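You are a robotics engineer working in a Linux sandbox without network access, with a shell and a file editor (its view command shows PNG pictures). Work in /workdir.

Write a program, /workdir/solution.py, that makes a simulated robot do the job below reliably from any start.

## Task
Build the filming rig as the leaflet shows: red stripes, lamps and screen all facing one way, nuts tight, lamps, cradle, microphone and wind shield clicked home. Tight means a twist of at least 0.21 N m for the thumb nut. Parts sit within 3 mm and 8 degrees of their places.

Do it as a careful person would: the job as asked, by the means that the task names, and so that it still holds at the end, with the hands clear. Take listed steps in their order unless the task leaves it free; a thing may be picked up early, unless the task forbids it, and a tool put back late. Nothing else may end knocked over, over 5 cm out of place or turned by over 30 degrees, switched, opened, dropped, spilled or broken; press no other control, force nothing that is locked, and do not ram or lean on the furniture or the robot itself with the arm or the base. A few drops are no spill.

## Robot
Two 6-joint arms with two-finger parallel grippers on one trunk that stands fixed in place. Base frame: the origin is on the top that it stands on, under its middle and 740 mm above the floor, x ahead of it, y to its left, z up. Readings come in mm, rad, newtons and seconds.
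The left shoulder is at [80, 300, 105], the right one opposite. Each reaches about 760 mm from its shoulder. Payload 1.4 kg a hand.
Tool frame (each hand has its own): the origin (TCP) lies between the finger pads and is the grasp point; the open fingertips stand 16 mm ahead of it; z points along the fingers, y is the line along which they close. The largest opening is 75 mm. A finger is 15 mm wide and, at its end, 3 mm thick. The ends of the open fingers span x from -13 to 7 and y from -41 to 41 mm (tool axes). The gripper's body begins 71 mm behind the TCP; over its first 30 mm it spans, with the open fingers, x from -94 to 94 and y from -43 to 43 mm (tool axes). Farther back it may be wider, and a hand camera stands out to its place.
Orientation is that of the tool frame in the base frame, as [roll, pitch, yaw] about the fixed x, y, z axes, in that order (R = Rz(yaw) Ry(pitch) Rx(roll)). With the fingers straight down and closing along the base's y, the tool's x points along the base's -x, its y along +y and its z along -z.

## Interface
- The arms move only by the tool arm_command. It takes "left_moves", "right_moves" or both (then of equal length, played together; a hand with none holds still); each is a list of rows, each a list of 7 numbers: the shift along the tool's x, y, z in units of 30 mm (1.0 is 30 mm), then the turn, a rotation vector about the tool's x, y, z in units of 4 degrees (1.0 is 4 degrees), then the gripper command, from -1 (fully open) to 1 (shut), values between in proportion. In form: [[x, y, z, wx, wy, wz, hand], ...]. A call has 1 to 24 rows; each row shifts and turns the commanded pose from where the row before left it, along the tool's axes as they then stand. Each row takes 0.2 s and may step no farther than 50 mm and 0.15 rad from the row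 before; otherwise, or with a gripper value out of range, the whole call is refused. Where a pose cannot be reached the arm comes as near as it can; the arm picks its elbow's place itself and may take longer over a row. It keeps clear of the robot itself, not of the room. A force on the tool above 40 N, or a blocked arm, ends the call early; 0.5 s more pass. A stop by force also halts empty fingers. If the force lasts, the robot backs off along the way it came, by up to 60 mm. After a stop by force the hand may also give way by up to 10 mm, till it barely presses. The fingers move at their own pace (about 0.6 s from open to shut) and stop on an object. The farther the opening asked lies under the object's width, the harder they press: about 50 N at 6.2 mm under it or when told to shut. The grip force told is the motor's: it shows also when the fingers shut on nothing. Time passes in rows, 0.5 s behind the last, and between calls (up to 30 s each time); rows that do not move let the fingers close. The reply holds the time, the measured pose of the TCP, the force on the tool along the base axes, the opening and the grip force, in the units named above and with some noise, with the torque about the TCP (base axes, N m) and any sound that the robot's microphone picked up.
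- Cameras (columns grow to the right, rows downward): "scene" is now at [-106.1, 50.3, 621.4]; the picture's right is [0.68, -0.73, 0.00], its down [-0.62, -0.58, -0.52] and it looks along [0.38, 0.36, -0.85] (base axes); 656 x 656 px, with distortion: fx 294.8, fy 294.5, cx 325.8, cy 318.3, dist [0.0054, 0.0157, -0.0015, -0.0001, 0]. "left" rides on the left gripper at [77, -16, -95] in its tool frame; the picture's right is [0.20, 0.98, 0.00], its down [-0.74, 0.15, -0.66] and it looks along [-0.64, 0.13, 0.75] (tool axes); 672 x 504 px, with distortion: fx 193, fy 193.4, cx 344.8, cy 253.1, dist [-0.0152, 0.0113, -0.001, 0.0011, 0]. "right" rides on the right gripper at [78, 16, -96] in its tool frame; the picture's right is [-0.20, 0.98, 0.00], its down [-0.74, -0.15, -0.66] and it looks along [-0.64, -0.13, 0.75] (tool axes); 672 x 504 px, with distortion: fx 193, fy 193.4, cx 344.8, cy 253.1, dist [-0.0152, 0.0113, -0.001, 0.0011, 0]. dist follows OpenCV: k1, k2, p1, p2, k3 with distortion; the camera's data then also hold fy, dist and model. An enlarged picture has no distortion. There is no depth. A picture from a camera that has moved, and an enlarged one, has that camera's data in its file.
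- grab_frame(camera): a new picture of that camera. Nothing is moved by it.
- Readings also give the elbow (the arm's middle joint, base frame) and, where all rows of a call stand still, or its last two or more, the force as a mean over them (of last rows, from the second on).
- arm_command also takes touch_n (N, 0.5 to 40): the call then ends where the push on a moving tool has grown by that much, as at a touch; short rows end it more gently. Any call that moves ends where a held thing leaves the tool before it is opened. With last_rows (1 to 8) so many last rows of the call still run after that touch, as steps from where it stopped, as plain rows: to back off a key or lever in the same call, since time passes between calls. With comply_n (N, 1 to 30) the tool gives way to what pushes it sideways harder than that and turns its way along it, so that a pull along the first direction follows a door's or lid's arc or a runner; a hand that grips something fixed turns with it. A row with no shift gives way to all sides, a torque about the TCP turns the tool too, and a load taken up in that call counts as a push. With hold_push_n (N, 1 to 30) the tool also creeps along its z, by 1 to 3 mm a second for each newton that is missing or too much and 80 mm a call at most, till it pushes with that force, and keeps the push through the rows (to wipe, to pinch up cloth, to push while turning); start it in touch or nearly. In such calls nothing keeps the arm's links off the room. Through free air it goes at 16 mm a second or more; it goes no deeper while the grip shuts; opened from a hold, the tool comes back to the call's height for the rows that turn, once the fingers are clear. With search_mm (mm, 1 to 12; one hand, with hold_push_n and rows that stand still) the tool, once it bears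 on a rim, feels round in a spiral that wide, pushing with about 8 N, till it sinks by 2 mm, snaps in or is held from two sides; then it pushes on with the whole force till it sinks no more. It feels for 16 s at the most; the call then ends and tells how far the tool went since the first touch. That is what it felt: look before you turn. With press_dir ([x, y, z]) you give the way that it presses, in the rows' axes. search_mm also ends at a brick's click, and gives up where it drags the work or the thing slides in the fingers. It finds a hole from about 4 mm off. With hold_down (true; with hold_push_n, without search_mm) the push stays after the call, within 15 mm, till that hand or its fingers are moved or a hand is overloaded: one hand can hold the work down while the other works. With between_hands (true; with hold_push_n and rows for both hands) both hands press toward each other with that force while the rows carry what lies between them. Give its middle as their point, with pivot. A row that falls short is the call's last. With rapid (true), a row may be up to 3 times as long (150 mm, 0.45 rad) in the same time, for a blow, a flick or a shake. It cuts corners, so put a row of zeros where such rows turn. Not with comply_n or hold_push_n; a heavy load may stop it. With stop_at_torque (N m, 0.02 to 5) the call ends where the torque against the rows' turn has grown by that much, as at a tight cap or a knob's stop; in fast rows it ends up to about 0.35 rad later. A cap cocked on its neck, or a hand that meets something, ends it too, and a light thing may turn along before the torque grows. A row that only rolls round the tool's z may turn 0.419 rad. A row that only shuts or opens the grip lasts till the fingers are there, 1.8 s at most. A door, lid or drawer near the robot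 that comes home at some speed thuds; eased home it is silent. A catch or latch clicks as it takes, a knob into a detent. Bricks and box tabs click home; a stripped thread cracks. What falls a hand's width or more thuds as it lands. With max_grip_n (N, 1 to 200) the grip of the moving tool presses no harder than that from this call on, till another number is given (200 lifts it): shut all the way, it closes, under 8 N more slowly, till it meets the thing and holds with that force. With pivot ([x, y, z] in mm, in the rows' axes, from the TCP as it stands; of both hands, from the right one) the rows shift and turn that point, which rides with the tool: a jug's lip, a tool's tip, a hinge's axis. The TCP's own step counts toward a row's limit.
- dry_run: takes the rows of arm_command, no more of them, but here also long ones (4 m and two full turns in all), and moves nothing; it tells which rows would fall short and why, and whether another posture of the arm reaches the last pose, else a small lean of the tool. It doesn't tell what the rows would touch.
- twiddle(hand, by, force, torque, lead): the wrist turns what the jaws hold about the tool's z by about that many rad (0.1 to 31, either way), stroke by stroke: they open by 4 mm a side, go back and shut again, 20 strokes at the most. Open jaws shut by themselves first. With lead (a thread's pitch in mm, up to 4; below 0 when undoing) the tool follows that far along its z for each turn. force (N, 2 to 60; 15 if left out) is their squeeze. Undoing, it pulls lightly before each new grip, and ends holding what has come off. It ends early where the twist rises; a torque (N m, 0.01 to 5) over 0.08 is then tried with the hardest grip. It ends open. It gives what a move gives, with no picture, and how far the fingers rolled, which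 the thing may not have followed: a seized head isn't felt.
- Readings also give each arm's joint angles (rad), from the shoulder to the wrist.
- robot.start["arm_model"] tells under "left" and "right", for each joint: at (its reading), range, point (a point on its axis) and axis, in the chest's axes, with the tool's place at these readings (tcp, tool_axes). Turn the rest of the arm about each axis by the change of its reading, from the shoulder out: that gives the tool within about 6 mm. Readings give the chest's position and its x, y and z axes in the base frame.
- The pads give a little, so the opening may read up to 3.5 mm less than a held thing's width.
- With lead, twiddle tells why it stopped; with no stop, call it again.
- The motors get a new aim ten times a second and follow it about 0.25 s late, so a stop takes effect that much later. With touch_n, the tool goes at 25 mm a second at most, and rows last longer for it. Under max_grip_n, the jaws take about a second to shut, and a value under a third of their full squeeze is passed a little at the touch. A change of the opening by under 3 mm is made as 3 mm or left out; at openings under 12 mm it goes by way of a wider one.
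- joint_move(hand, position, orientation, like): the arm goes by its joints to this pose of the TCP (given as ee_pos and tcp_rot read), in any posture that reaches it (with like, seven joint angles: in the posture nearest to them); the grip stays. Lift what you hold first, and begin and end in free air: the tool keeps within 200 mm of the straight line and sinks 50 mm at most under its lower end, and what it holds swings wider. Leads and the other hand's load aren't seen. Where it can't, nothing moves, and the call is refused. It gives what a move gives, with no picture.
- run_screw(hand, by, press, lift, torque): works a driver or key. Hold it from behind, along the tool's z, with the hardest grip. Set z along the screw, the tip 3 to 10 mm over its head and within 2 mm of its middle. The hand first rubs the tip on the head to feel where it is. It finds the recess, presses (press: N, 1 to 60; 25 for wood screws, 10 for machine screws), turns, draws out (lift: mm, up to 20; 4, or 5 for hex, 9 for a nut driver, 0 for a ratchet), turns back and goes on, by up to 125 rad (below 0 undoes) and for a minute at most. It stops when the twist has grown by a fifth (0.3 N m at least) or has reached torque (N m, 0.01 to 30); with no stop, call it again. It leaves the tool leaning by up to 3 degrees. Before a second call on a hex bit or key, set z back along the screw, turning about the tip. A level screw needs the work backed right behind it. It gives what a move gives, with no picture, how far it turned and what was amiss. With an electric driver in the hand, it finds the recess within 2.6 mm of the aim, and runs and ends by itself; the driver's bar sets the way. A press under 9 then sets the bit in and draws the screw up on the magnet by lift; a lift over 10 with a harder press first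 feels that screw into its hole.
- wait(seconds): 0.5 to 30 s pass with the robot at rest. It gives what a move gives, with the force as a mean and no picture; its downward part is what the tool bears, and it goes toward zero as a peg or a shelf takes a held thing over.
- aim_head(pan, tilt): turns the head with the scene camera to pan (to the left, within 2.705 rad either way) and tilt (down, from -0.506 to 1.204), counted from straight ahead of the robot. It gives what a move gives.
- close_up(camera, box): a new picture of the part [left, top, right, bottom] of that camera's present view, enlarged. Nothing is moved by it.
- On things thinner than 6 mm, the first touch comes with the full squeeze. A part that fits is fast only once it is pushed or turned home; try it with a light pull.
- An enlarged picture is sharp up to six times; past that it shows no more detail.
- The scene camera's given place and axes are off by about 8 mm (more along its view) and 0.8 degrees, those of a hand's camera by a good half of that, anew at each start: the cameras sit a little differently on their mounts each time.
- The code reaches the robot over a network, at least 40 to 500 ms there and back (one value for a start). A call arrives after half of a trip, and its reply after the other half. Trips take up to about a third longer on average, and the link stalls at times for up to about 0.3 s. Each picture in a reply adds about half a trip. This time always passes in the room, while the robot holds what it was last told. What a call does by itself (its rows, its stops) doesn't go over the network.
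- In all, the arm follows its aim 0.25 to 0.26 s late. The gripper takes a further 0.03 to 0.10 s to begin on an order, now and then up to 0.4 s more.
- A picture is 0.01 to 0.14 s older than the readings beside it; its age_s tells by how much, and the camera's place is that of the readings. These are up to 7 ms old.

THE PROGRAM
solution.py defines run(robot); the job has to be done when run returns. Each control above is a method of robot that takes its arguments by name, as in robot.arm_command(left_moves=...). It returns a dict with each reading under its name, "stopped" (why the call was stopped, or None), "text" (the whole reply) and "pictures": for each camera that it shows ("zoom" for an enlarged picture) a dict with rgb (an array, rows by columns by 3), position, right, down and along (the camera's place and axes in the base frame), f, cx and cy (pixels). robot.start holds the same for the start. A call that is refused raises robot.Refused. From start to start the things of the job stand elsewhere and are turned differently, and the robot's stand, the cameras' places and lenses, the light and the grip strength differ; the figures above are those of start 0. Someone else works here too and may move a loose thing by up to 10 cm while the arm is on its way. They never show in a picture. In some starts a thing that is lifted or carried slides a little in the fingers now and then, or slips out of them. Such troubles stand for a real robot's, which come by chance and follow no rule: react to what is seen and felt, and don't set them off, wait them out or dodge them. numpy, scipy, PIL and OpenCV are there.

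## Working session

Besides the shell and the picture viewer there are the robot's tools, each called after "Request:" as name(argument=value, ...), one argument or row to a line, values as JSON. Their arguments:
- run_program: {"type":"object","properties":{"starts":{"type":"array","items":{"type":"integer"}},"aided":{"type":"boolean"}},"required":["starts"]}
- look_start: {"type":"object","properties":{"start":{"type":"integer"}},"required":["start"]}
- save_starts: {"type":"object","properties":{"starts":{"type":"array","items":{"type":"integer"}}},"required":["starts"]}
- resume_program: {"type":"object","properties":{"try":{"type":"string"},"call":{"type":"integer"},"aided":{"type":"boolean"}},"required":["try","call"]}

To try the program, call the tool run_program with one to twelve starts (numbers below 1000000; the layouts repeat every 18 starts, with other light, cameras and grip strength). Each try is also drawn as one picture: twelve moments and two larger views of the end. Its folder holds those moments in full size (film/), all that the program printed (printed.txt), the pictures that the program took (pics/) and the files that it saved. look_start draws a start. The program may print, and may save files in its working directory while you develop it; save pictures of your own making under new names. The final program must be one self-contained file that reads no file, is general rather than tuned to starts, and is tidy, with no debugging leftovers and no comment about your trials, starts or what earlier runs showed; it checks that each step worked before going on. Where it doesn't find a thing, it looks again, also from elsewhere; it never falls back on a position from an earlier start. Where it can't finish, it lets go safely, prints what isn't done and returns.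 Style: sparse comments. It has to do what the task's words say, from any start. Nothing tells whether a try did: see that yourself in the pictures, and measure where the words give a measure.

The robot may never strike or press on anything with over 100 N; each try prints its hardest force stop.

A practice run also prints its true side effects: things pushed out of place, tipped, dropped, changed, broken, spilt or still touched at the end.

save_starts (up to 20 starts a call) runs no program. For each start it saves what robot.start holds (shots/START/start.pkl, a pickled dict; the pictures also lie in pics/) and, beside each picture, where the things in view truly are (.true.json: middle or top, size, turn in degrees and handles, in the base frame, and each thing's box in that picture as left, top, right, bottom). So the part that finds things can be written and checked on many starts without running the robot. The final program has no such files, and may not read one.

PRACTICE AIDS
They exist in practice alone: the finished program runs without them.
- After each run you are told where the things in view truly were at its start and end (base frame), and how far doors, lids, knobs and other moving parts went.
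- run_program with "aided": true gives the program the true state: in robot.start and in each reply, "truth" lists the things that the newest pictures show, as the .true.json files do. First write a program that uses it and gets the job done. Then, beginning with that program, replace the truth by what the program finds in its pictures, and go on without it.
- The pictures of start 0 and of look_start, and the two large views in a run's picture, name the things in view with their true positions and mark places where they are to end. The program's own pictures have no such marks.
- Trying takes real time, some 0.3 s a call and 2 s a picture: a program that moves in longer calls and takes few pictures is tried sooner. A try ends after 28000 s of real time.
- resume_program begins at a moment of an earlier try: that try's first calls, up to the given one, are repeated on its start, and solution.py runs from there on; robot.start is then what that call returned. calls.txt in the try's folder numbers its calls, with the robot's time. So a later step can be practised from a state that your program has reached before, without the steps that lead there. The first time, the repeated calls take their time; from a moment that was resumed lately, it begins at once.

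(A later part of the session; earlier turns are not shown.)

```bash
cd /workdir; cat src/55_motion.py src/68_scene.py
```

```text
class Trouble(Exception):
    """A step that did not work."""


class Lost(Trouble):
    """A thing that no search has found."""


def tool_pose(point, heading, tilt):
    """Fingers down, leaning by tilt toward the heading; the camera is on the side behind."""
    return frame(point, rot(EZ * heading * DEG) @ rot(-EY * tilt * DEG) @ np.diag([-1.0, 1, -1]))


def cloud(bodies, T):
    """Points on the skin of some bodies, in the frame T."""
    return np.vstack([apply(inv(T) @ b.pose, b.shape.skin) for b in bodies])


class Obstacles:
    def __init__(self, bodies, T=frame()):
        self.items = []
        for b in bodies:
            corners = apply(inv(T), b.corners)
            self.items.append((inv(b.pose) @ T, b.shape, corners.min(0), corners.max(0)))

    def gap(self, points, most=20.0, table=True):
        """The least distance of some points from these bodies and the table."""
        lo, hi = points.min(0), points.max(0)
        most = min(most, lo[2]) if table else most
        for T, shape, low, high in self.items:
            reach = max(most, 0)
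            if (lo < high + reach).all() and (hi > low - reach).all():
                near = ((points > low - reach) & (points < high + reach)).all(1)
                most = min(most, shape.distance(apply(T, points[near]), reach))
        return most


class Arm(Limb):
    """Moves a tool to true poses, as far as the arm's errors are known.

    The joints are springs, so the arm presses by aiming its joints past a target posture.
    """
    STIFFNESS = np.array([80.0, 80, 80, 10, 10, 10])

    def __init__(self, robot, world, side):
        super().__init__(world, Chain(robot.start, side), side)
        self.robot, self.hand, self.width, self.grasp, self.heard = robot, -1.0, 0, None, ""
        self.take(robot.start)
        self.rest()
        self.home = tool_pose(self.chain.foot + (350, 0, 150), 0, 10)

    @property
    def pose(self):
        return self.tool.pose

    @property
    def holds(self):
        return self.squeeze > 1.5 and self.gap > 0.4 * self.width > 0

    def bearing(self, point):
        return np.arctan2(*(point - self.chain.foot)[1::-1]) / DEG

    def rest(self):
        """Takes it that the command is where the tool is."""
        self.aim, self.target, self.trim, self.lead = self.read, self.q, np.zeros(6), np.zeros(6)

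    def take(self, reply):
        self.reply, self.read, self.gap = reply, pose_in(reply, self.side), reply[self.side + "_finger_gap"]
        self.squeeze = reply[self.side + "_grasp_force"]
        self.heard += str(reply.get("heard", ""))
        self.update(self.read, reply[self.side + "_joint angles"])
        self.open_to(self.gap)
        self.settled = False

    def pause(self):
        """Reads the arm anew once it has stopped creeping."""
        if not self.settled:
            self.take(self.robot.wait(seconds=0.5))
            self.settled = True

    def play(self, postures, **options):
        rows = []
        for T in self.chain.forward(np.reshape(postures, (-1, 6)))[0]:
            T = twisted(T, self.trim, T[:3, 3])
            start, twist = self.aim, between(self.aim, T)
            n = int(max(norm(twist[:3]) / 48, norm(twist[3:]) / 0.145)) + 1
            for k in range(n):
                step = inv(self.aim) @ twisted(start, twist * (k + 1) / n, start[:3, 3])
                rows.append([float(v) for v in (*step[:3, 3] / 30, *rotvec(step[:3, :3]) / (4 * DEG), self.hand)])
                self.aim = self.aim @ step
            self.aim = T
        for i in range(0, len(rows), 24):
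            try:
                self.take(self.robot.arm_command(**{self.side + "_moves": rows[i:i + 24]}, **options))
                reason = "it has slipped out" if self.width and not self.holds else self.reply["stopped"]
            except self.robot.Refused as refusal:
                reason = f"refused: {refusal}"
            if reason:
                self.rest()
                self.sync()
                raise Trouble(reason)

    def sync(self):
        """Sets the robot's command to the aim anew, since rows only count from the command."""
        angles = Rotation.from_matrix(self.aim[:3, :3]).as_euler("xyz")
        with suppress(self.robot.Refused):
            self.take(self.robot.joint_move(hand=self.side, position=self.aim[:3, 3].tolist(), orientation=angles.tolist(),
                                            like=list(self.reply[self.side + "_joint angles"])))

    def aim_fingers(self, gap):
        self.hand = float(np.clip(1 - gap / 37.5, -1, 1))

    def grip(self, gap, width=0, force=200):
        """Sets the opening; a width is that of a part to be held. A light grip is slow to shut."""
        self.aim_fingers(gap)
        self.width = 0
        with suppress(Trouble):
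            self.play([self.target + self.lead] * (1 if force == 200 else 18), max_grip_n=force)
        self.width, self.trim = width, np.zeros(6)

    def twist(self, axis, point):
        """The torque in N m that the joints' springs bring to bear about an axis; friction takes some."""
        turned = twisted(self.tool_at(self.target), np.r_[0, 0, 0, axis * DEG], point)
        way = (self.joints_for(turned, self.target)[0] - self.target) / DEG
        return self.STIFFNESS * (self.target + self.lead - self.q) @ way

    def follow(self, poses, push=0.0, at=None, **options):
        """Goes through poses close to each other, and ends pressing down at a point with a force."""
        q = self.joints_for(poses, self.target)
        if not np.isfinite(q).all():
            raise Trouble("a pose is out of reach")
        T, points, axes = self.chain.forward(q[-1] + self.bend(q[-1]))
        torque = (np.cross((T[:3, 3] if at is None else at) - points, -EZ * push / 1000) * axes).sum(1)
        lead = torque / self.STIFFNESS
        steps = max(len(q), int(np.abs(lead - self.lead).max() / (2 * DEG)) + 1)
        q = q[np.minimum(np.arange(steps), len(q) - 1)] + np.linspace(self.lead, lead, steps + 1)[1:]
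        self.target, self.lead = q[-1] - lead, lead
        self.play(q, **options)

    def move(self, goal, step=10.0, **options):
        start = self.tool_at(self.target)
        twist = between(start, goal)
        n = int(max(norm(twist[:3]) / step, norm(twist[3:]) / (step * 0.006))) + 1
        self.follow([twisted(start, twist * (k + 1) / n, start[:3, 3]) for k in range(n)], **options)

    def learn(self, most=14.0):
        """Makes up, from the next move on, for what sag and friction have left of a free move."""
        self.pause()
        miss = between(self.read, self.chain.forward(self.target)[0])
        if norm(miss[:3]) > most:
            raise Trouble("something is in the hand's way")
        self.trim = self.trim + 0.7 * miss

    def settle(self, goal, within=0.6, tries=3):
        for _ in range(tries):
            self.move(goal)
            self.learn()
            if norm(between(self.pose, goal)[:3]) < within:
                break

    def travel(self, goal, wary=False):
        """Goes by the joints to a pose, around all that is known to stand in the way."""
        end = self.joints_for(goal)[0]
        if self.chain.room(end) < 0:
            raise Trouble("a pose is out of reach")
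        path = (wary or self.side == "right") and self.route(self.q, end, 35) or self.route(self.q, end, 14)
        if not path:
            raise Trouble("there is no clear way for the arm")
        legs = [[]]
        for a, b in pairwise(path):
            n = int(1.5 * self.length(a, b) / 36) + 2
            if len(legs[-1]) + n > 24:
                legs.append([])
            t = np.arange(1, n + 1) / n
            legs[-1] += list(a + np.outer(t * t * (3 - 2 * t), b - a))
        self.sync()
        self.target, self.lead = end, np.zeros(6)
        for leg in filter(len, legs):
            self.play(leg)
        self.learn(25)

    def rise(self, by):
        goal = shifted(self.pose, by * EZ)
        self.move(self.leaned(goal, goal[:3, 3]), step=6)

    def draw_back(self, by):
        self.move(self.pose @ frame(-by * EZ), step=6)

    def leaned(self, pose, pivot, axis=None, room=1.5):
        """The pose, leaned outward about a point as far as the wrist needs to reach it."""
        outward = np.cross(pose[:3, 3] - self.chain.foot, EZ)
        axis = unit(outward if axis is None else axis * (axis @ outward))
        poses = [twisted(pose, np.r_[0, 0, 0, axis * lean * DEG], pivot) for lean in np.r_[0:6:0.5, 6:25]]
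        rooms = self.chain.room(self.joints_for(poses))
        return poses[np.argmax(rooms >= min(room, rooms.max()))]

    @cache
    def opened(self, gap):
        """The bare hand at an opening, in the tool's frame: points on its skin, and its solids."""
        hand = [self.tool, self.camera, *self.fingers]
        self.open_to(min(75, gap))
        points, solids = cloud(hand, self.pose), Obstacles(hand, self.pose)
        self.open_to(self.gap)
        return points, solids

    def surroundings(self):
        """Points on the hand and its load, in the tool's frame, and all else that is known."""
        carried = self.world.family(self.tool)
        return cloud(carried, self.pose), Obstacles([b for b in self.world.known() if b not in carried])

    def clearance(self, pose):
        points, room = self.surroundings()
        return room.gap(apply(pose, points))

    def length(self, a, b):
        """How far the tool goes between two postures, with a turn of one radian as 260 mm."""
        T = self.chain.forward(np.linspace(a, b, 9))[0]
        turns = norm(rotvec(T[1:, :3, :3] @ T[:-1, :3, :3].swapaxes(1, 2)), axis=1)
        return 8 * max(norm(np.diff(T[:, :3, 3], axis=0), axis=1).max(), 260 * turns.max())

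    def above(self, q):
        """Ways up or back from a posture, each a list of postures; the tool leans out where it must."""
        T = self.tool_at(q)
        out = unit((T[:3, 3] - self.chain.foot) * (1, 1, 0))
        backs = self.joints_for([T @ frame(-back * EZ) for back in (60, 120)], q)
        backs = [[b] for b in backs[self.chain.room(backs) > 1]]
        ways = [[]]
        for rise in (20, 50, 90, 140, 200):
            poses = [twisted(T, np.r_[rise * EZ + away * out, np.cross(out, EZ) * lean * DEG], T[:3, 3])
                     for away, lean in ((0, 0), (0, 8), (15, 8), (0, 16), (25, 16), (10, 25), (50, 25), (30, 35), (80, 35), (80, 50))]
            found = self.joints_for(poses, q)
            found = found[(self.chain.room(found) > 1) & (self.chain.self_gap(found) > 4)]
            if len(found):
                ways += [way + [found[0]] for way in ways[:3]]
        return ways + backs + [back + way for back in backs for way in ways[1:] if len(way) == 1][-3:]

    def route(self, start, end, margin):
        points, room = self.surroundings()
        ends = self.tool_at(np.array([start, end]))
        tight = np.array([room.gap(apply(T, points), margin + 6) for T in ends]) - 2.5

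        @cache
        def slack(a, b):
            q = np.linspace(a, b, int(self.length(a, b) / 10) + 2)
            least = min(0, self.chain.self_gap(q).min() - min(2, self.chain.self_gap(np.array([start, end])).min()))
            for T in self.tool_at(q):
                away = norm(ends[:, :3, 3] - T[:3, 3], axis=1)
                least = min(least, room.gap(apply(T, points), margin) - min(margin, *(tight + 0.12 * away)))
                if least < -6:
                    break
            return least

        paths = [[start, *up, *down[::-1], end] for up in self.above(start) for down in self.above(end)]
        paths.sort(key=lambda path: norm(np.diff(path, axis=0) * (1, 1, 1, 0.6, 0.4, 0.2), axis=1).sum() + 0.05 * len(path))
        best = -6, None
        for path in paths:
            least = 0
            for a, b in sorted(pairwise(map(tuple, path)), key=lambda leg: norm(np.subtract(*leg))):
                least = min(least, slack(a, b))
                if least <= best[0]:
                    break
            if least > best[0]:
                best = least, path
            if least == 0:
                break
        return best[1]


LOOKOUTS = [(310, 360, 70), (300, 130, 20), (200, 50, -120), (310, 250, -70), (370, 520, -20), (220, 670, 110),
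            (400, 660, 40), (420, 60, -40), (410, 300, 0), (300, -60, -60), (230, 500, 60), (330, 780, 70)]
LEFT_ASIDE = tool_pose((240, 600, 180), 60, 20)


def around(points, margin):
    return np.vstack([points + margin * way for way in (EX, -EX, EY, -EY)])


class Scene:
    """The arms, the things of the job, and the ways to look at them."""

    def __init__(self, robot):
        self.world = world = World()
        self.arms = self.left, self.right = Arm(robot, world, "left"), Arm(robot, world, "right")
        self.eyes, self.right_calibrated = {arm: Eye(robot, world, arm.side, arm.camera) for arm in self.arms}, False
        for arm, eye in self.eyes.items():
            eye.fit(eye.lens, arm.fingers, 0.35)
        self.head = Eye(robot, world, "scene", world.add("head", None, pose_of(robot.start["pictures"]["scene"]), 8, 0.8))
        world.loosen(self.head.camera, 0, (0, 0, 3), frame(self.left.chain.foot))
        self.base, self.bar, self.remote, self.shield = map(world.add, ("base", "bar", "remote", "shield"))
        self.nuts = [world.add("nut"), world.add("nut")]
        self.trays = lamp_tray, phone_tray = world.add("lamp tray"), world.add("phone tray")

        def slotted(kind, tray, *place):
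            body = world.add(kind, tray, frame(place), (0.4, 0.4, 0.1), (0.7, 0.7, len(PARTS[kind].turns) == 1))
            body.homes.append((tray, body.local))
            return body

        self.lamps = [slotted("lamp", lamp_tray, -50, y, 8) for y in (48, -48)]
        self.batteries = [slotted("battery", lamp_tray, 10, y, 4) for y in (-48, 48)]
        self.filters = [slotted("filter", lamp_tray, 60, y, 4) for y in (-48, 48)]
        self.phone, self.cradle = slotted("phone", phone_tray, -60, 0, 4), slotted("cradle", phone_tray, -5, 0, 8)
        self.tubes = [slotted("tube", phone_tray, 55, y, 4) for y in (0, 62)]
        self.microphone = slotted("microphone", phone_tray, 55, -62, 8)

    def standing(self):
        """The things that stand on the table, the large ones first."""
        things = [b for b in self.world.bodies if b.parent is None and b.kind not in ("tool", "head")]
        return sorted(things, key=lambda b: -np.ptp(b.shape.corners[:, :2], axis=0).prod())

    def other(self, arm):
        return self.right if arm is self.left else self.left

    def holder(self, body):
        return next((arm for arm in self.arms if body.parent is arm.tool), None)

    def lose(self, body):
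        body.astray = body.pose
        self.world.put(body, None, None, 0, 0)

    def make_way(self, arm):
        """Takes the other hand out of the space between the arms."""
        other, aside = self.other(arm), self.right.home if arm is self.left else LEFT_ASIDE
        if norm(between(other.pose, aside)[:3]) > 80:
            other.travel(aside)

    def look(self, arm, points=None):
        """Takes a picture and follows all that is known in it; a wide one is searched for the rest."""
        world, eye = self.world, self.eyes[arm]
        view = eye.picture(points)
        self.view, self.looker = view, arm
        holder = self.holder(self.shield)
        self.shield.shape = shield_shape(self.shield.local[1, :3], holder.gap + 1) if holder else SHAPES["shield"]
        found = [b for b in self.standing() if b.local is not None]
        for body in sorted(found, key=lambda b: eye.uncovered(view, world.family(b)).sum()):
            self.follow_standing(arm, body)
        for body in world.bodies:
            if body.kind in PARTS and self.holder(body):
                self.follow_held(eye, view, body)
        for body in self.standing() if points is None else ():
            if (body.local is None or body.misses) and body.astray is None and eye.find(view, body):
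                body.misses = 0
                self.doubt_overlaps(body)

    def follow_standing(self, arm, body):
        world, eye, level = self.world, self.eyes[arm], frame(body.middle)

        def loosen():
            arm.fade(0)
            world.loosen(body, (2, 2, 0), (0, 0, 10 if body.kind == "nut" else 1.5), level)

        if body.kind in PARTS:
            world.loosen(body, (0.6, 0.6, 0), (0, 0, 3 if body.kind == "nut" else 0), level)
        body.share = eye.fit(self.view, world.family(body), doubts=[(0.85, loosen)])
        if body.share > 0.55:
            body.misses = 0
        elif body.share < 0.5 and eye.in_plain_view(self.view, body):
            body.misses += 1

    def follow_held(self, eye, view, body):
        """A held part may have slid between the pads."""
        world, holder = self.world, self.holder(body)

        def slid(shift, turn, by=0):
            def loosen():
                body.local = frame(R=rot(EY * by * DEG)) @ body.local
                world.loosen(body, (shift, 0.5, shift), (1, turn, 1), holder.pose)
                if eye is self.eyes[self.other(holder)]:
                    world.loosen(body, 3, 2)
            return loosen

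        world.loosen(body, (0.2, 0, 0.2), (0, 0.3, 2 * (body.kind == "nut")), holder.pose)
        doubts = [(0.85, slid(3, 4)), (0.75, slid(9, 8))] + [(0.6, slid(9, 8, by)) for by in (-20, 20, -40, 40)]
        body.share = eye.fit(view, [body], doubts=doubts)

    def look_with_head(self, body):
        """A second view of a part that is held over the rig."""
        world, head = self.world, self.head
        view = head.picture(around(np.vstack([body.corners, self.bar.corners, self.base.corners]), 25))
        world.loosen(head.camera, 1, 0.1)
        if head.fit(view, world.family(self.base), 0.4) >= 0.4:
            self.follow_held(head, view, body)

    def doubt_overlaps(self, body):
        room = Obstacles(self.world.family(body))
        for other in self.standing():
            if other is not body and other.local is not None and room.gap(cloud([other], frame()), table=False) < -3:
                other.misses += 1

    def close_look(self, arm, body, down=0):
        self.look(arm, around(np.vstack([body.corners, body.corners - down * EZ]), 14))

    def sees(self, arm, body, shift=1, turn=5, least=0.58):
        """Whether the last picture bears out a body's pose, or one within some doubt of it."""
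        eye = self.eyes[arm]
        if eye.agreement(self.view, body) < 0.72:
            eye.fit(self.view, [body], doubts=[(1, lambda: self.world.loosen(body, shift, turn))])
        return not eye.agreement(self.view, body) < least

    def look_from_above(self, arm, x, y, heading):
        """Brings the camera over a place, heading about one way, and looks."""
        poses, costs = [], []
        for turn in range(-90, 91, 30):
            for height in (205, 235, 265):
                at = np.r_[x, y, height] - apply(frame(yaw=heading + turn), (50, 0, 0))
                out = unit((at - arm.chain.foot) * (1, 1, 0))
                for lean in range(0, 55, 5):
                    poses.append(twisted(tool_pose(at, heading + turn, 0), np.r_[0, 0, 0, np.cross(out, EZ) * lean * DEG], at))
                    costs.append(abs(turn) / 3 + lean + height / 10)
        q = arm.joints_for(poses)
        costs = np.where((arm.chain.room(q) > 3) & (arm.chain.self_gap(q) > 10), costs, np.inf)
        self.make_way(arm)
        for k in np.argsort(costs):
            if costs[k] < np.inf and arm.clearance(poses[k]) >= 20:
                arm.travel(poses[k])
                self.look(arm)
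                return True

    def look_at(self, arm, body):
        self.look_from_above(arm, *body.middle[:2], arm.bearing(body.middle))

    def locate(self, body):
        """Searches for a thing that is not found yet, or was not seen where it had been."""
        if body.local is not None and not body.misses:
            return
        last = body.astray if body.local is None else body.pose
        places = list(LOOKOUTS)
        if last is not None:
            places.sort(key=lambda place: norm(place[:2] - last[:2, 3]))
            places.insert(0, (*last[:2, 3], self.left.bearing(last[:3, 3])))
        for place in places + [np.add(place, (0, 0, 70)) for place in places] if body.astray is None else ():
            self.look_from_above(self.left, *place)
            if body.local is not None and not body.misses:
                return
        last = frame(LOOKOUTS[0][:2] + (0,)) if last is None else last
        if body.kind not in PARTS or not any(self.search(body, last, np.add(places, (0, 0, turn))) for turn in (0, 70)):
            raise Lost(f"the {body.kind} is not to be found")

    def search(self, body, last, places):
        """Looks for a part that may have fallen: first where it was, then for its outline all over the table."""
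        arm = self.left
        self.world.put(body, None, None, 0, 0)
        body.astray, tried = last, []
        for place in places:
            if not self.look_from_above(arm, *place):
                continue
            scan = Scan(self.eyes[arm], self.view, body, np.r_[place[:2], 0], 5)
            found = scan.lying(np.add(spots((-130, 0, 130), (-130, 0, 130), 0), np.r_[place[:2], 0]), 65)
            likely = [apply(pose, body.shape.middle) for pose in scan.apart(found, 3, 40, body.shape.middle[None])]
            for at in likely + [np.minimum(apply(last, body.shape.middle), (np.inf, np.inf, 30))]:
                if all(norm(at[:2] - other[:2]) > 25 for other in tried):
                    tried.append(at)
                    if self.make_out(arm, body, at, last):
                        return True
        return False

    def make_out(self, arm, body, at, last):
        """Tells whether a part lies at a place, and how; views from two sides have to agree on it."""
        eye, guesses, verdicts = self.eyes[arm], None, []
        for turn in (-35, 45, -90, 100):
            self.world.put(body, None, None, 0, 0)
            if self.look_from_above(arm, *at[:2], arm.bearing(at) + turn) and eye.hidden(around(at + 10 * EZ, 12)) < 0.5:
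                self.look(arm, around(at, norm(np.ptp(body.shape.corners, axis=0)) / 2 + 25))
                guesses = self.weigh(body, guesses or self.first_guesses(body, at, last), last) or guesses
                verdicts.append(body.local is not None and eye.agreement(self.view, body) > 0.6
                                and self.overlap(body) < (4 if verdicts else 10))
                if sum(verdicts) == 2:
                    body.misses = 0
                    return True
                if not verdicts[0] or len(verdicts) == 3:
                    break
        self.world.put(body, None, None, 0, 0)

    def overlap(self, body):
        """How deep a part would be in other things or the table, unless it is in its slot or seat."""
        if any(norm((home - body.pose)[:2, 3]) < 6 for home in body.known_homes()):
            return 0
        things = self.world.things(but=body)
        return -min(Obstacles(things).gap(cloud([body], frame()), 0), Obstacles([body]).gap(cloud(things, frame()), 0, False))

    def first_guesses(self, body, at, last):
        scan = Scan(self.eyes[self.looker], self.view, body, at, 3)
        poses = scan.apart(scan.leaning(scan.lying([at], 30)), 8, 5)
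        middle = frame(body.shape.middle)
        poses += [poses[0] @ middle @ frame(R=rot(np.pi * axis)) @ inv(middle) for axis in (EX, EY, EZ)]
        poses += [T for T in (last, *body.known_homes()) if norm((apply(T, body.shape.middle) - at)[:2]) < 60]
        return [(0, pose) for pose in poses]

    def weigh(self, body, guesses, last):
        """Fits each guess to the picture and adds to its score; the world is left with the best."""
        world, eye = self.world, self.eyes[self.looker]
        first, weighed = world.save(), []
        for score, pose in guesses:
            world.put(body, None, pose, 0, 0)
            world.loosen(body, 2.5, 4, frame(body.middle))
            eye.fit(self.view, [body], 0, [(0.9, lambda: world.loosen(body, (4, 4, 10), 12, frame(body.middle)))])
            ayes, votes = eye.votes(self.view, body)
            turned = norm(between(last, body.pose)[3:]) if len(PARTS[body.kind].turns) == 1 else lean_of(inv(last) @ body.pose) * DEG
            if ayes > 0.4 * votes:
                score += (ayes - 0.4 * votes) * (1 - 0.04 * turned) / max(1, self.overlap(body) / 4)
                weighed.append((score, body.pose, world.save()))
            world.restore(first)
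        weighed.sort(key=lambda guess: -guess[0])
        if weighed:
            world.restore(weighed[0][2])
        return [guess[:2] for guess in weighed]

    def survey(self):
        for place in LOOKOUTS[:6]:
            self.look_from_above(self.left, *place)
        for body in self.standing():
            self.locate(body)

    def calibrate_right(self):
        """Lets the right hand look at what the left one has found, to learn its own errors."""
        if not self.right_calibrated:
            for place in ((230, -40, 60), (260, 60, 100), (300, 120, 20), (200, 150, 70)):
                self.look_from_above(self.right, *place)
            self.right_calibrated = True

    def free_spot(self, arm, body):
        """A place on the table, well within reach, also the left arm's, with room round it."""
        room = Obstacles(self.world.things(but=body))
        places = np.mgrid[150:420:15, -400:700:15, 10:11].reshape(3, -1).T
        reach = norm(places - arm.chain.foot, axis=1)
        places = places[(reach > 260) & (reach < 390)]
        costs = [norm(at - body.pose[:3, 3]) / 10 + max(0, norm(at - self.left.chain.foot) - 410) / 2
                 - room.gap(at + np.outer((0, 40, 80), EZ), 70, table=False) for at in places]
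        return frame(places[np.argmin(costs)] * (1, 1, 0))
```

```bash
cd /workdir; cat src/60_eye.py src/50_world.py
```

```text
SIGNS = {
    "base": (12, range(-180, 180, 6), [("grey", (-66, 54), both(126)), ("red", (59, 67), both(124))]),
    **dict.fromkeys(("lamp tray", "phone tray"), (20, range(-90, 90, 6), [("wood", both(81), both(91))])),
    "bar": (14, range(-90, 90, 2), [("red", (13, 18), both(153))]),
    "remote": (18, range(-90, 90, 15), [("grey", both(4), both(4, -11)), ("grey", both(4), both(4, 11))]),
    "nut": (11, [0], [("brass", both(11), both(11))]),
    "shield": (18, [0], [("yellow", both(13), both(13))]),
}
TABLE, CELL = np.array([(-60, -360), (660, 1060)]), 2.0


class Eye:
    """Looks with a camera and tells the world what it sees."""

    def __init__(self, robot, world, name, camera):
        self.robot, self.world, self.name, self.camera = robot, world, name, camera
        first = robot.start["pictures"][name]
        self.white = self.table_colour(View(first, camera, 1))
        self.lens = View(first, camera, self.white)

    def table_colour(self, view):
        grid = np.mgrid[200:450:5, -300:300:5, 0:1].reshape(3, -1).T + view.pose[1, 3] * EY
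        uv, depth = view.project(grid)
        rgb = view.rgb[tuple(uv[view.inside(uv) & (depth > 0)].astype(int).T[::-1])]
        level = rgb.min(1)
        return np.median(rgb[level > np.percentile(level, 55)], axis=0)

    def picture(self, points=None):
        """A new picture, enlarged to hold these points if any are given."""
        for arm in self.world.limbs:
            arm.pause()
        robot, size = self.robot, self.lens.size
        if points is None:
            picture = robot.grab_frame(camera=self.name)["pictures"][self.name]
        else:
            uv = self.lens.project(points)[0].clip(0, size)
            half = size * np.clip((np.ptp(uv, axis=0) / size).max() / 2 + 0.02, 1 / 10, 0.5)
            middle = ((uv.min(0) + uv.max(0)) / 2).clip(half, size - half)
            picture = robot.close_up(camera=self.name, box=[int(v) for v in np.r_[middle - half, middle + half]])["pictures"]["zoom"]
        return View(picture, self.camera, self.white)

    def fit(self, view, bodies, least=0.5, doubts=()):
        """Fits bodies; a fit under `least` is not taken in.

        Each doubt, a share and a function that loosens the state, is tried as well while the fit is under that share.
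        """
        world = self.world
        first = world.save()
        best = world.fit(view, bodies), world.save()
        for enough, loosen in doubts:
            if not best[0] > enough:
                world.restore(first)
                loosen()
                share = world.fit(view, bodies)
                if share > np.nan_to_num(best[0]) + 0.06:
                    best = share, world.save()
        world.restore(best[1] if best[0] >= least else first)
        return best[0]

    def votes(self, view, body):
        """The votes of a body's edges that it is where it is thought to be, and all of their votes."""
        e = Edges(view, [body], [b for b in self.world.known() if b is not self.camera])
        if len(e.uv) < 12:
            return np.nan, np.nan
        scale = view.f[0] / e.depth
        e.measure(3 + scale)
        vote = np.bincount(e.edge)[e.edge] ** -0.5
        return e.match(0 * scale, np.maximum(1.3, 0.6 * scale))[1] @ vote, vote.sum()

    def agreement(self, view, body):
        return np.divide(*self.votes(view, body))

    def hidden(self, points):
        """The share of some points that things stand in front of."""
        eye = self.camera.pose[:3, 3]
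        return np.any([b.shape.hides(apply(inv(b.pose), points), apply(inv(b.pose), eye), 0) for b in self.world.things()
                       if b.kind != "head"], axis=0).mean()

    def in_plain_view(self, view, body):
        uv, depth = view.project(apply(body.pose, body.shape.skin))
        others = [b for b in self.world.known() if b not in self.world.family(body) and b is not self.camera]
        free = self.uncovered(view, others)[tuple(uv.clip(0, view.size - 1).astype(int).T[::-1])]
        return np.mean((free > 0) & (depth > 25) & (depth < 350)) > 0.5

    def uncovered(self, view, bodies):
        """Where the picture is valid and shows none of these bodies."""
        mask = view.valid.copy()
        for b in bodies:
            for _, corners in b.shape.solids:
                uv, depth = view.project(apply(b.pose, corners))
                if (depth > 5).sum() > 2:
                    hull = cv2.convexHull(uv[depth > 5].clip(-3000, 3000).astype(np.int32))
                    cv2.fillConvexPoly(mask, hull, 0)
        return cv2.erode(mask, np.ones((5, 5), np.uint8))

    def sightings(self, view, sign, others):
        """The likeliest (score, x, y, yaw) of a pattern of paints, on a top view of the table."""
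        height, yaws, patches = sign
        x, y = np.meshgrid(*(np.arange(lo, hi, CELL) for lo, hi in TABLE.T))
        uv, depth = view.project(np.dstack([x, y, 0 * x + height]))
        uv = np.where(depth[..., None] > 30, uv, -9).astype(np.float32)
        eye = view.pose[:3, 3]
        seen = cv2.remap(self.uncovered(view, others), uv, None, cv2.INTER_NEAREST, borderValue=0)
        seen = np.float32(seen * (np.hypot(x - eye[0], y - eye[1]) < 1.7 * eye[2]))
        if not seen.any():
            return []
        rgb = cv2.remap(view.rgb, uv, None, cv2.INTER_LINEAR)
        layers = np.float32(np.dstack([seen] + [paint_match(rgb, paint) * seen for paint, _, _ in patches]))
        left, top, w, h = cv2.boundingRect(np.uint8(seen))
        middle, n = np.array([left + w / 2, top + h / 2]), int(np.hypot(w, h) / 2)
        pad = int(max(np.abs([xs, ys]).max() for _, xs, ys in patches) / CELL) + 16
        found = []
        for yaw in yaws:
            R = rot(EZ * yaw * DEG)[:2, :2]
            turned = cv2.warpAffine(layers, np.c_[R, middle - R @ (n + pad, n + pad)], (2 * (n + pad),) * 2,
                                    flags=cv2.INTER_LINEAR | cv2.WARP_INVERSE_MAP)
            sums = cv2.integral(turned, sdepth=cv2.CV_32F)

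            def total(xs, ys, grow, layer):
                (x0, x1), (y0, y1) = np.rint((np.array([xs, ys]) + (-grow, grow)) / CELL + 0.5).astype(int) + pad
                parts = [sums[j:j + 2 * n:2, i:i + 2 * n:2, [0, layer]] for j in (y0, y1) for i in (x0, x1)]
                return parts[0] - parts[1] - parts[2] + parts[3], (x1 - x0) * (y1 - y0)

            score = 1
            for k, (_, xs, ys) in enumerate(patches):
                gap = 4 + 0.04 * min(np.ptp(xs), np.ptp(ys))
                (inner, area), (near, near_area), (far, far_area) = (total(xs, ys, i * gap, k + 1) for i in range(3))
                ring, ring_area = far - near, far_area - near_area
                on = inner[..., 1] / np.maximum(inner[..., 0], 0.7 * area)
                off = ring[..., 1] / np.maximum(ring[..., 0], 1)
                score = score * (on - 1.6 * off).clip(0) ** (1 / len(patches)) * (ring[..., 0] > 0.4 * ring_area)
            score = np.float32(score)
            for i, j in np.argwhere((score > 0.2) & (score == cv2.dilate(score, np.ones((9, 9)))))[:50]:
                found.append((score[i, j], *TABLE[0] + CELL * (middle + R @ (2 * j - n, 2 * i - n)), yaw))
        apart = []
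        for sighting in sorted(found, reverse=True):
            at = np.array(sighting[1:3])
            if np.abs(at - TABLE).min() > 110 and all(norm(at - other[1:3]) > 25 + (pad - 16) * CELL / 2 for other in apart):
                apart.append(sighting)
        return [sighting for sighting in apart[:3] if sighting[0] > 0.55 * apart[0][0]]

    def find(self, view, body):
        """Searches a picture for a thing that stands on the table."""
        world = self.world
        first, group = world.save(), world.family(body)
        others = [b for b in world.known() if b not in group and b is not self.camera]
        best = (0.55 if body.kind in PARTS else 0.48), first
        for _, x, y, yaw in self.sightings(view, SIGNS[body.kind], others):
            turns = (0, 90, 180, 270) if "tray" in body.kind else (0, 180) if body.kind in ("bar", "remote") else (0,)
            for turn in sorted(turns, key=lambda turn: abs(wrap(yaw + turn))):
                world.restore(first)
                pose = frame((x, y, 0), yaw=yaw + turn)
                if body.kind == "bar" and turn:
                    pose = pose @ frame((-30.4, 0, 0))
                world.put(body, None, pose, (60, 60, 0), (0, 0, 0 if body.kind == "shield" else 20))
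                across = np.linalg.svd([pose[:3, 3] - self.camera.pose[:3, 3]])[2][1:]
                rows = world.relative(body, self.camera, pose[:3, 3])
                world.measure(np.vstack([across @ rows[:3], rows[5]]), np.zeros(3), (4, 4, 4 * DEG))
                share = world.fit(view, group)
                if share > best[0] + 0.04:
                    best = share, world.save()
                if best[0] > 0.62:
                    break
        world.restore(best[1])
        return best[1] is not first


class Body:
    """A thing whose pose is known relative to its parent; local is None until it has been found."""

    def __init__(self, kind, slot, parent=None, local=None):
        self.kind, self.shape, self.slot = kind, SHAPES[kind], slot
        self.parent, self.local, self.share, self.misses = parent, local, np.nan, 0
        self.astray = None      # where it was last seen, once it has fallen
        self.homes = []         # (parent, local) of its slot and its seat
        self.top = self.shape.corners[:, 2].max()

    @property
    def pose(self):
        return self.local if self.parent is None else self.parent.pose @ self.local

    @property
    def corners(self):
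        return apply(self.pose, self.shape.corners)

    @property
    def middle(self):
        return apply(self.pose, self.shape.middle)

    @property
    def root(self):
        return self if self.parent is None else self.parent.root

    def known_homes(self):
        return [parent.pose @ local for parent, local in self.homes if parent.root.local is not None]


class Limb:
    """Where an arm truly is: its readings, corrected by offsets, sag, a fading drift and a tilted stand."""
    DRIFT = np.array([0.15, 0.15, 0.15, 0.25, 0.25, 0.25]) * DEG

    def __init__(self, world, chain, side):
        self.side = side
        self.world, self.chain, self.q, self.errors = world, chain, chain.at, np.zeros((4, 6))
        later = bool(world.limbs)
        self.slot = world.grow(np.r_[np.array([3 * later, 3, 3, 3, 3, 3, 0, 0.2, 0.2, 1, 1, 0]) * DEG, self.DRIFT,
                                     8 * later, 8 * later, 4, DEG, DEG, 0])
        world.limbs.append(self)
        self.tool = world.add("tool", local=self.tool_at(self.q))
        self.camera = world.add("camera", self.tool, chain.mount, 4.5, 0.3)
        self.fingers = [world.add(f"{side} finger {k}", self.tool, frame()) for k in (-1, 1)]

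    def bend(self, q):
        return self.errors[0] + self.errors[1] * self.chain.load(q) + self.errors[2]

    def stand(self):
        return twisted(frame(), self.errors[3], self.chain.foot)

    def tool_at(self, q):
        return self.stand() @ self.chain.forward(q + self.bend(q))[0]

    def joints_for(self, poses, seed=None):
        """The joint readings at which the tool truly has these poses."""
        true = self.chain.solve(inv(self.stand()) @ np.reshape(poses, (-1, 4, 4)), seed)
        return true - self.bend(true - self.bend(true))

    def update(self, reading, angles):
        q = self.chain.solve(reading, np.take(angles, self.chain.JOINTS), np.inf)[0]
        self.fade(np.exp(-norm(q - self.q) / 0.6))
        self.q, self.tool.local = q, self.tool_at(q)

    def fade(self, keep):
        cov, drift = self.world.cov, slice(self.slot.start + 12, self.slot.start + 18)
        self.errors = self.errors * np.c_[[1, 1, keep, 1]]
        cov[drift] *= keep
        cov[:, drift] *= keep
        cov[drift, drift] += np.diag(self.DRIFT ** 2 * (1 - keep ** 2))

    def open_to(self, gap):
        for finger, sign in zip(self.fingers, (-1, 1)):
            finger.local = frame(EY * sign * gap / 2)

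    def motion(self):
        _, points, axes = self.chain.forward(self.q + self.bend(self.q))
        joints = np.c_[np.cross(points, axes), axes].T
        return np.c_[joints, joints * self.chain.load(self.q), joints, carrier(frame(self.chain.foot))]


class World:
    """One Kalman filter over the arms' errors, the cameras' mounts and the poses of all things."""

    def __init__(self):
        self.cov, self.limbs, self.bodies = np.zeros((0, 0)), [], []

    def grow(self, sigma):
        self.cov = block_diag(self.cov, np.diag(np.square(sigma)))
        return slice(len(self.cov) - len(sigma), len(self.cov))

    def add(self, kind, parent=None, local=None, shift=0, turn=0):
        body = Body(kind, self.grow(np.zeros(6)), parent, local)
        self.bodies.append(body)
        self.loosen(body, shift, turn)
        return body

    def known(self):
        return [b for b in self.bodies if b.root.local is not None]

    def things(self, but=None):
        """What is known to stand about, without the hands and their loads."""
        return [b for b in self.known() if b.root.kind != "tool" and b is not but]

    def family(self, body):
        return [body] + [b for child in self.bodies if child.parent is body for b in self.family(child)]

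    def loosen(self, body, shift, turn, axes=None):
        """Adds doubt to a body's pose, in mm and degrees, in its own frame or in the given one."""
        root = np.diag(np.r_[np.broadcast_to(shift, 3), np.broadcast_to(turn, 3) * DEG])
        if axes is not None:
            root = carrier(inv(body.pose) @ axes) @ root
        self.cov[body.slot, body.slot] += root @ root.T

    def put(self, body, parent, local, shift, turn):
        """Forgets where a body was and sets it at a place."""
        body.parent, body.local = parent, local
        self.cov[body.slot], self.cov[:, body.slot] = 0, 0
        self.loosen(body, shift, turn)

    def attach(self, body, parent):
        """Hands a body over to another parent, with all that is known of its pose."""
        change = np.eye(len(self.cov))
        change[body.slot] = np.linalg.solve(carrier(body.pose), self.motion(body) - self.motion(parent))
        body.local = body.pose if parent is None else inv(parent.pose) @ body.pose
        body.parent = parent
        self.cov = change @ self.cov @ change.T

    def motion(self, body):
        """How a body's twist about the base frame's origin follows from a change of the state."""
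        G = np.zeros((6, len(self.cov)))
        while body is not None:
            G[:, body.slot] = carrier(body.pose)
            for limb in self.limbs:
                if body is limb.tool:
                    G[:, limb.slot] = limb.motion()
            body = body.parent
        return G

    def relative(self, body, other, point):
        """How a body shifts at a point, and turns, relative to another one as the state changes."""
        return carrier(frame(-np.asarray(point))) @ (self.motion(body) - self.motion(other))

    def nudge(self, change):
        for b in self.known():
            b.local = b.local @ frame(change[b.slot][:3], rot(change[b.slot][3:]))
        for limb in self.limbs:
            limb.errors = limb.errors + change[limb.slot].reshape(4, 6)
            limb.tool.local = limb.tool_at(limb.q)

    def measure(self, rows, miss, sigma):
        """Takes in that rows @ (change of state) is miss."""
        gain = np.linalg.solve(rows @ self.cov @ rows.T + np.diag(np.square(sigma)), rows @ self.cov).T
        self.cov = self.cov - gain @ rows @ self.cov
        self.nudge(gain @ miss)

    def save(self):
        return self.cov.copy(), [limb.errors for limb in self.limbs], [(b.parent, b.local) for b in self.bodies]

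    def restore(self, saved):
        self.cov = saved[0].copy()
        for limb, errors in zip(self.limbs, saved[1]):
            limb.errors = errors
        for b, (parent, local) in zip(self.bodies, saved[2]):
            b.parent, b.local = parent, local

    def ways(self, bodies, camera):
        """The few independent changes of state, one sigma each, that move these bodies in the picture."""
        sigma = np.sqrt(np.diag(self.cov).clip(1e-14))
        values, vectors = np.linalg.eigh(self.cov / np.outer(sigma, sigma))
        root = sigma[:, None] * vectors * np.sqrt(values.clip(0))
        moves = np.vstack([self.relative(b, camera, b.middle)
                           * np.repeat([1, np.ptp(b.shape.corners, axis=0).max() / 2], 3)[:, None] for b in bodies])
        _, size, directions = np.linalg.svd(moves @ root, full_matrices=False)
        return root @ directions[size > 0.03].T

    def fit(self, view, bodies):
        """Fits bodies to a picture's edges; returns how much of their outlines was found, 0 to 1."""
        first, ways = self.save(), self.ways(bodies, view.camera)
        blockers = [b for b in self.known() if b is not view.camera and "finger" not in bodies[0].kind]
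        z, scatter = np.zeros(ways.shape[1]), np.eye(ways.shape[1])
        rng = np.random.default_rng(0)
        for turn in range(5):
            e = Edges(view, bodies, blockers)
            if len(e.uv) < 12:
                self.restore(first)
                return np.nan
            moves = np.array([(self.motion(b) - self.motion(view.camera)) @ ways for b in bodies])
            J = np.einsum("ij,ijk->ik", e.jacobian(), moves[e.owner])
            sigma = norm(J @ scatter, axis=1)
            scale = view.f[0] / e.depth
            last = turn == 4 or turn > 0 and np.median(sigma / scale) < 0.7
            e.measure(3 * sigma + 2 + 0.5 * scale)
            fine = np.maximum(0.9 * e.step, 0.3 * scale)
            per_edge = np.bincount(e.edge)[e.edge]
            weight = 1 / ((0.5 * e.step) ** 2 + per_edge * (0.15 ** 2 + (0.15 * scale) ** 2))
            vote = per_edge ** -0.5

            def score(dz, width):
                return e.match(dz @ J.T, width)[1] @ vote - 0.25 * ((z + dz) ** 2).sum(1)

            dz, tries = np.zeros((1, len(z))), int(np.clip(200 * np.median(sigma / scale), 700, 4000))
            for narrow in () if last else (1, 0.4):
                draws = narrow * rng.normal(size=(tries, len(z))) @ scatter.T + dz[rng.integers(len(dz), size=tries)]
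                draws = np.vstack([dz, draws])
                dz = draws[np.argsort(-score(draws, fine + 0.25 * narrow * sigma))[:12]]
            dz = np.vstack([dz, np.zeros_like(z)])
            for loose in (0.3, 0.2, 0.12, 0.06, 0.03, 0, 0, 0):
                where, agree = e.match(dz @ J.T, fine + loose * sigma)
                w = agree * weight
                H = (J.T * w[:, None]) @ J + np.eye(len(z))
                dz = np.linalg.solve(H, ((w * where) @ J - z)[..., None])[..., 0]
            best = score(dz, fine).argmax()
            z, cov = z + dz[best], np.linalg.inv(H[best])
            scatter = np.linalg.cholesky(3 * cov + 0.25 ** (2 * turn + 2) * np.eye(len(z)))
            self.restore(first)
            self.nudge(ways @ z)
            if last:
                break
        self.cov = self.cov - ways @ (np.eye(len(z)) - cov) @ ways.T
        return float(e.match(J @ dz[best], 1.3 * fine)[1] @ vote / vote.sum())
```

```bash
cd /workdir; ls runs | grep 029; cat old/sol_drop2.py; cat dev.py | head -120; cat devlib.py | head -120
```

```text
029_start54
029_start55
029_start56
029_start57
029_start58
029_start61
029_start62
029_start63
029_start64
029_start66
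029_start68
029_start69
import sys; sys.path.insert(0,'/workdir')
from dev import *
START=int(os.getcwd().split('start')[-1]) if 'start' in os.getcwd() else -1
DROP=(0,5,6,7); LAST=7
def run(robot):
    quiet(); R=Proxy(robot); hook(R); t0=time.time(); rng=np.random.default_rng(START); todo=set(); arm={}
    plain=R.__getattr__('arm_command')
    def command(**kw):
        key=[k for k in kw if k.endswith('_moves')][0]; rows=kw[key]
        if arm and key.startswith(arm['a'].side):
            if arm['k']<len(rows):
                k,a=arm['k'],arm['a']; arm.clear(); rows=[list(r) for r in rows[:k+3]]
                for r in rows[k:]: r[6]=float(np.clip(1-(a.gap+20)/37.5,-1,1))
                plain(**{key:rows}); r=plain(**{key:[[0]*6+[1.0]]}); print('SLIP (forced) row',k); return dict(r,stopped='the held thing left the tool')
            arm['k']-=len(rows)
        return plain(**kw)
    R.arm_command=command
    travel=Arm.travel
    def travel2(a,goal,*k,**kw):
        seat=STATE.get('seat')
        if seat in todo and seat.body.parent is a.tool:
            todo.remove(seat); end=a.joints_for(goal)[0]; path=a.route(a.q,end,14) or [a.q,end]
            n=sum(int(1.5*a.length(p,q)/36)+2 for p,q in pairwise(path)); arm.update(a=a,k=int(rng.uniform(0.1,0.85)*n)); print('rows',n)
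        try: return travel(a,goal,*k,**kw)
        finally: arm.clear()
    Arm.travel=travel2
    recover=Builder.recover
    def recover2(B,body): checkpoint(B,f'{body.kind} trouble'); return recover(B,body)
    Builder.recover=recover2
    try:
        B=Builder(R); B.survey(); report(B); checkpoint(B,'survey'); failed=[]
        for k,seat in list(enumerate(B.steps()))[:LAST+1]:
            STATE['seat']=seat
            if k in DROP: todo.add(seat)
            if seat.parent in failed or seat.body.kind in('bar','nut') and any(b.kind in('tube','bar') for b in failed): failed.append(seat.body); continue
            try: B.install(seat,6 if k in DROP else 4); checkpoint(B,f'{k} {seat.body.kind} done')
            except Trouble as e:
                loud('FAILED',k,e,R.n); failed.append(seat.body); checkpoint(B,f'{k} {seat.body.kind} failed'); B.park()
                if any(B.holder(b) for b in failed): break
        B.park(); report(B); loud('finished')
    except Exception:
        print(traceback.format_exc()); loud(traceback.format_exc()[-200:])
    loud('calls',R.n,'pics',R.npic,'real',round(time.time()-t0))
    save(R)
"""Dev harness: logs replies, draws fits, compares with truth."""
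import sys,os,pickle,time,traceback
sys.path.insert(0,'/workdir')
import core
from core import *
np.set_printoptions(precision=2,suppress=True,linewidth=190)
class Proxy:
    def __init__(s,robot): s._r=robot; s.start=robot.start; s.Refused=robot.Refused; s.n=0; s.log=[]; s.truth={}; s.npic=0; s.times={}; s.note(robot.start)
    def note(s,r):
        if r.get('truth'): s.last_truth=r['truth']
    def __getattr__(s,k):
        if k.startswith('_'): raise AttributeError(k)
        f=getattr(s._r,k)
        def call(**kw):
            s.n+=1; t=time.time(); r=f(**kw); s.note(r); s.times[k]=s.times.get(k,np.zeros(2))+(1,time.time()-t)
            if r.get('pictures'): s.npic+=1
            s.log.append((k,kw,r))
            if r.get('stopped') : print(f'   [{s.n}] STOP',r['stopped'])
            for key in r:
                if 'sound' in key or 'heard' in key: print(f'   [{s.n}] SOUND',key,r[key])
            return r
        return call
class Replay:
    class Refused(Exception): pass
    def __init__(s,path): s.start,s.rec=pickle.load(open(path,'rb')); s.i=0
    def __getattr__(s,k):
        if k.startswith('_'): raise AttributeError(k)
        def call(**kw):
            if s.i>=len(s.rec): raise SystemExit('end of log')
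            if k=='wait' and s.rec[s.i][0]!='wait':
                STATE['R'].n-=1; return next(r for _,_,r in s.rec[s.i-1::-1] if 'left_ee_pos' in r)
            kk,_,r=s.rec[s.i]; s.i+=1
            if kk!=k: raise SystemExit(f'diverged at {s.i}: {k} vs {kk}')
            return r
        return call
def overlay(world,view,bodies,s=1):
    im=(255*np.clip(view.rgb*0.8,0,1)**(1/1.4)).astype('u1')
    if s!=1: im=cv2.resize(im,None,fx=s,fy=s,interpolation=cv2.INTER_CUBIC)
    bl=[b for b in world.known() if b is not view.camera]
    if bodies:
        e=Edges(view,bodies,bl,most=4000)
        if len(e.uv):
            e.measure(np.full(len(e.uv),4.)); ag=e.match(np.zeros(len(e.uv)),np.maximum(1.0,0.4*view.f[0]/e.depth))[1]
            for (u,v),a in zip((e.uv+.5)*s-.5,ag):
                cv2.circle(im,(int(u*16),int(v*16)),11,(0,255,0) if a>.3 else (255,0,255),-1,cv2.LINE_AA,4)
    return im
STATE={'view':None,'R':None,'world':None,'out':'.','verbose':True}
def flush():
    v=STATE['view']
    if v is not None:
        w=STATE['world']
        im=overlay(w,v,[b for b in w.known() if b.kind not in('camera','tool')])
        cv2.imwrite(f"{STATE['out']}/ov{v.n:04d}.jpg",im[:,:,::-1],[1,90]); STATE['view']=None
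def hook(R):
    STATE['R']=R
    if getattr(core,'_hooked',0): return
    core._hooked=1
    pic=Eye.picture
    def picture(s,*a,**k):
        flush(); v=pic(s,*a,**k); v.n=STATE['R'].n; STATE['view']=v; STATE['world']=s.world; return v
    Eye.picture=picture
    take=Arm.take
    def take2(s,r): flush(); take(s,r)
    Arm.take=take2
    play=Arm.play
    def play2(s,*a,**k):
        try: play(s,*a,**k)
        finally:
            seat=STATE.get('seat'); who='/'.join(f.name for f in traceback.extract_stack()[-4:-1])
            held=seat is not None and seat.body.parent is s.tool and norm(seat.offset())<130
            print(f'  [{STATE["R"].n}] t{s.reply["time_s"]:.0f} {who} at',s.pose[:3,3].round(),'F',np.round(s.reply[s.side+'_force']),'gap',s.gap,s.squeeze,*(('OFF',seat.offset().round(1),(between(seat.pose,seat.body.pose)[3:]/DEG).round(1)) if held else ()),*extra(s.reply))
    Arm.play=play2
    fit=Eye.fit
    def fit2(s,view,bodies,*a,**k):
        b=bodies[0]; rel=inv(view.pose)@b.pose; t=time.time(); r=fit(s,view,bodies,*a,**k)
        d=between(b.pose,view.pose@rel)
        seat=STATE.get('seat')
        if r==r and (STATE['verbose']>1 or r<.45 or seat is not None and b in (seat.body.root,seat.body,seat.parent.root)): print(f'   [{getattr(view,"n",0)}] fit {b.kind}+{len(bodies)-1} {r:.2f} moved {-d[:3].round(1)} {norm(d[3:])/DEG:.1f}deg {time.time()-t:.1f}s')
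        return r
    Eye.fit=fit2
    agreement=Eye.agreement
    def agreement2(s,view,body):
        r=agreement(s,view,body); print(f'   [{getattr(view,"n",0)}] agreement {body.kind} {r:.2f}'); return r
    Eye.agreement=agreement2
    twist=Arm.twist
    def twist2(s,*a):
        r=twist(s,*a); print(f'      twist {r:.2f} torque',s.reply[s.side+'_torque']); return r
    Arm.twist=twist2
    find=Eye.find
    def find2(s,view,body,*a,**k):
        t=time.time(); r=find(s,view,body,*a,**k)
        if r or STATE['verbose']>1: print(f'   [{getattr(view,"n",0)}] find {body.kind} {r}',body.pose[:3,3].round() if r else '',round(yaw_of(body.pose)) if r else '',f'{time.time()-t:.1f}s')
        return r
    Eye.find=find2
def save(R,name='log.pkl'):
    flush(); pickle.dump((R.start,R.log),open(name,'wb'))
def report(B):
    for l in B.world.limbs: print('errors',l.errors[0]/DEG,l.errors[1]/DEG,l.errors[3]*[1,1,1,57,57,57],l.camera.local[:3,3])
    T=inv(B.base.pose) if B.base.local is not None else np.eye(4)
    for b in B.standing(): print('  ',b.kind,None if b.local is None else ((T@b.pose)[:3,3].round(1),float(round(yaw_of(T@b.pose),1))))
def quiet():
    STATE['stdout']=sys.stdout; sys.stdout=open('dev.txt','w',buffering=1)
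def loud(*a):
    print(*a)
    if STATE.get('stdout') is not None: print(*a,file=STATE['stdout'])
class Pk(pickle.Pickler):
    def persistent_id(s,o):
        if isinstance(o,Proxy): return 'robot'
        if isinstance(o,Shape):
            for k,v in SHAPES.items():
                if v is o: return k
def checkpoint(B,tag):
    flush(); R=STATE['R']
    with open(f'ck{R.n:04d}.pkl','wb') as f: Pk(f).dump(B)
    print(f'== [{R.n}] t={max(a.reply["time_s"] for a in B.world.limbs):.0f} {tag}')
def restore(R,run,n):
    import glob
    u=pickle.Unpickler(open(glob.glob(f'/workdir/runs/{run}*')[0]+f'/ck{n:04d}.pkl','rb')) if False else None
    class U(pickle.Unpickler):
        def persistent_load(s,k): return R if k=='robot' else SHAPES[k]
from kin import *
import pickle, cv2
np.set_printoptions(precision=2,suppress=True,linewidth=170)
def logR(R): return Rot.from_matrix(R).as_rotvec()
def ori(az,tilt,roll=0): return Rz(az)@Ry(-tilt)@Rz(roll)@DOWN
class Dev:
    def __init__(s,robot,start=None):
        s.r=robot; s.last=robot.start
        s.K=Kin(robot.start['arm_model']['left']) if 'arm_model' in robot.start else load(start)
        s.cp,s.cR=s.pose(); s.g=-1; s.log=[]; s.truth={}
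    def pose(s): return np.array(s.last['left_ee_pos']),Rot.from_euler('xyz',s.last['left_tcp_rot']).as_matrix()
    def q(s): return np.array(s.last['left_joint angles'])[[0,1,3,4,5,6]]
    def rows(s,poses,**kw):
        rows=[]
        for p,R in poses:
            rows.append(list(s.cR.T@(p-s.cp)/30)+list(logR(s.cR.T@R)/np.radians(4))+[s.g]); s.cp,s.cR=p,R
        for i in range(0,len(rows),24):
            s.last=s.r.arm_command(left_moves=rows[i:i+24],**kw)
            if s.last['stopped']:
                print('STOP',s.last['stopped']); s.cp,s.cR=s.pose(); break
        return s.last
    def jmove(s,p,R):
        q0,_,_=s.K.ik(s.cp,s.cR,s.q()); q1,e,m=s.K.ik(np.array(p,float),R,[-np.radians(az(p)),.2,1.4,1.3,1.57,0])
        if e>.1 or m.min()<0: print('unreachable',p,q1,e); return False
        n=1
        while True:
            P=[s.K.fk(q0+(q1-q0)*i/n)[:2] for i in range(n+1)]
            if all(np.linalg.norm(a[0]-b[0])<40 and np.linalg.norm(logR(a[1].T@b[1]))<.14 for a,b in zip(P,P[1:])): break
            n+=1
        s.rows(P[1:]); return True
    def line(s,p,R=None,step=20,**kw):
        p=np.array(p,float);R=s.cR if R is None else R
        w=logR(s.cR.T@R);n=int(max(1,np.ceil(np.linalg.norm(p-s.cp)/step),np.ceil(np.linalg.norm(w)/.1)))
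        return s.rows([(s.cp+(p-s.cp)*i/n,s.cR@rv(w*i/n)) for i in range(1,n+1)],**kw)
    def grip(s,g,**kw):
        s.g=g; return s.rows([(s.cp,s.cR)],**kw)
    def snap(s,tag='',box=None,cam='left'):
        r=s.r.grab_frame(camera=cam) if box is None else s.r.close_up(camera=cam,box=[int(round(b)) for b in box])
        p=dict(r['pictures'][cam if box is None else 'zoom']); p['tag']=tag; p['cam']=cam; p['box']=box
        p['read']={k:v for k,v in s.last.items() if k not in('pictures','text','truth')}; p['truth']=r.get('truth'); p['cmd']=(s.cp,s.cR)
        s.log.append(p); return p
    def zoom(s,X,half,tag=''):
        p,R=s.pose(); c=p+R@[77,-16,-95]
        ax=np.array([[.2,.98,0],[-.74,.15,-.66],[-.64,.13,.75]])
        d=ax@R.T@(np.array(X)-c); u=d[0]/d[2]*193+344.8; v=d[1]/d[2]*193+253.1; h=max(56,half*193/d[2])
        u=np.clip(u,h,672-h);v=np.clip(v,h*.75,504-h*.75)
        return s.snap(tag,[u-h,v-h*.75,u+h,v+h*.75])
    def save(s,n='log.pkl'): pickle.dump(s.log,open(n,'wb'))
def az(p): return np.degrees(np.arctan2(p[1]-300,p[0]-60))
```

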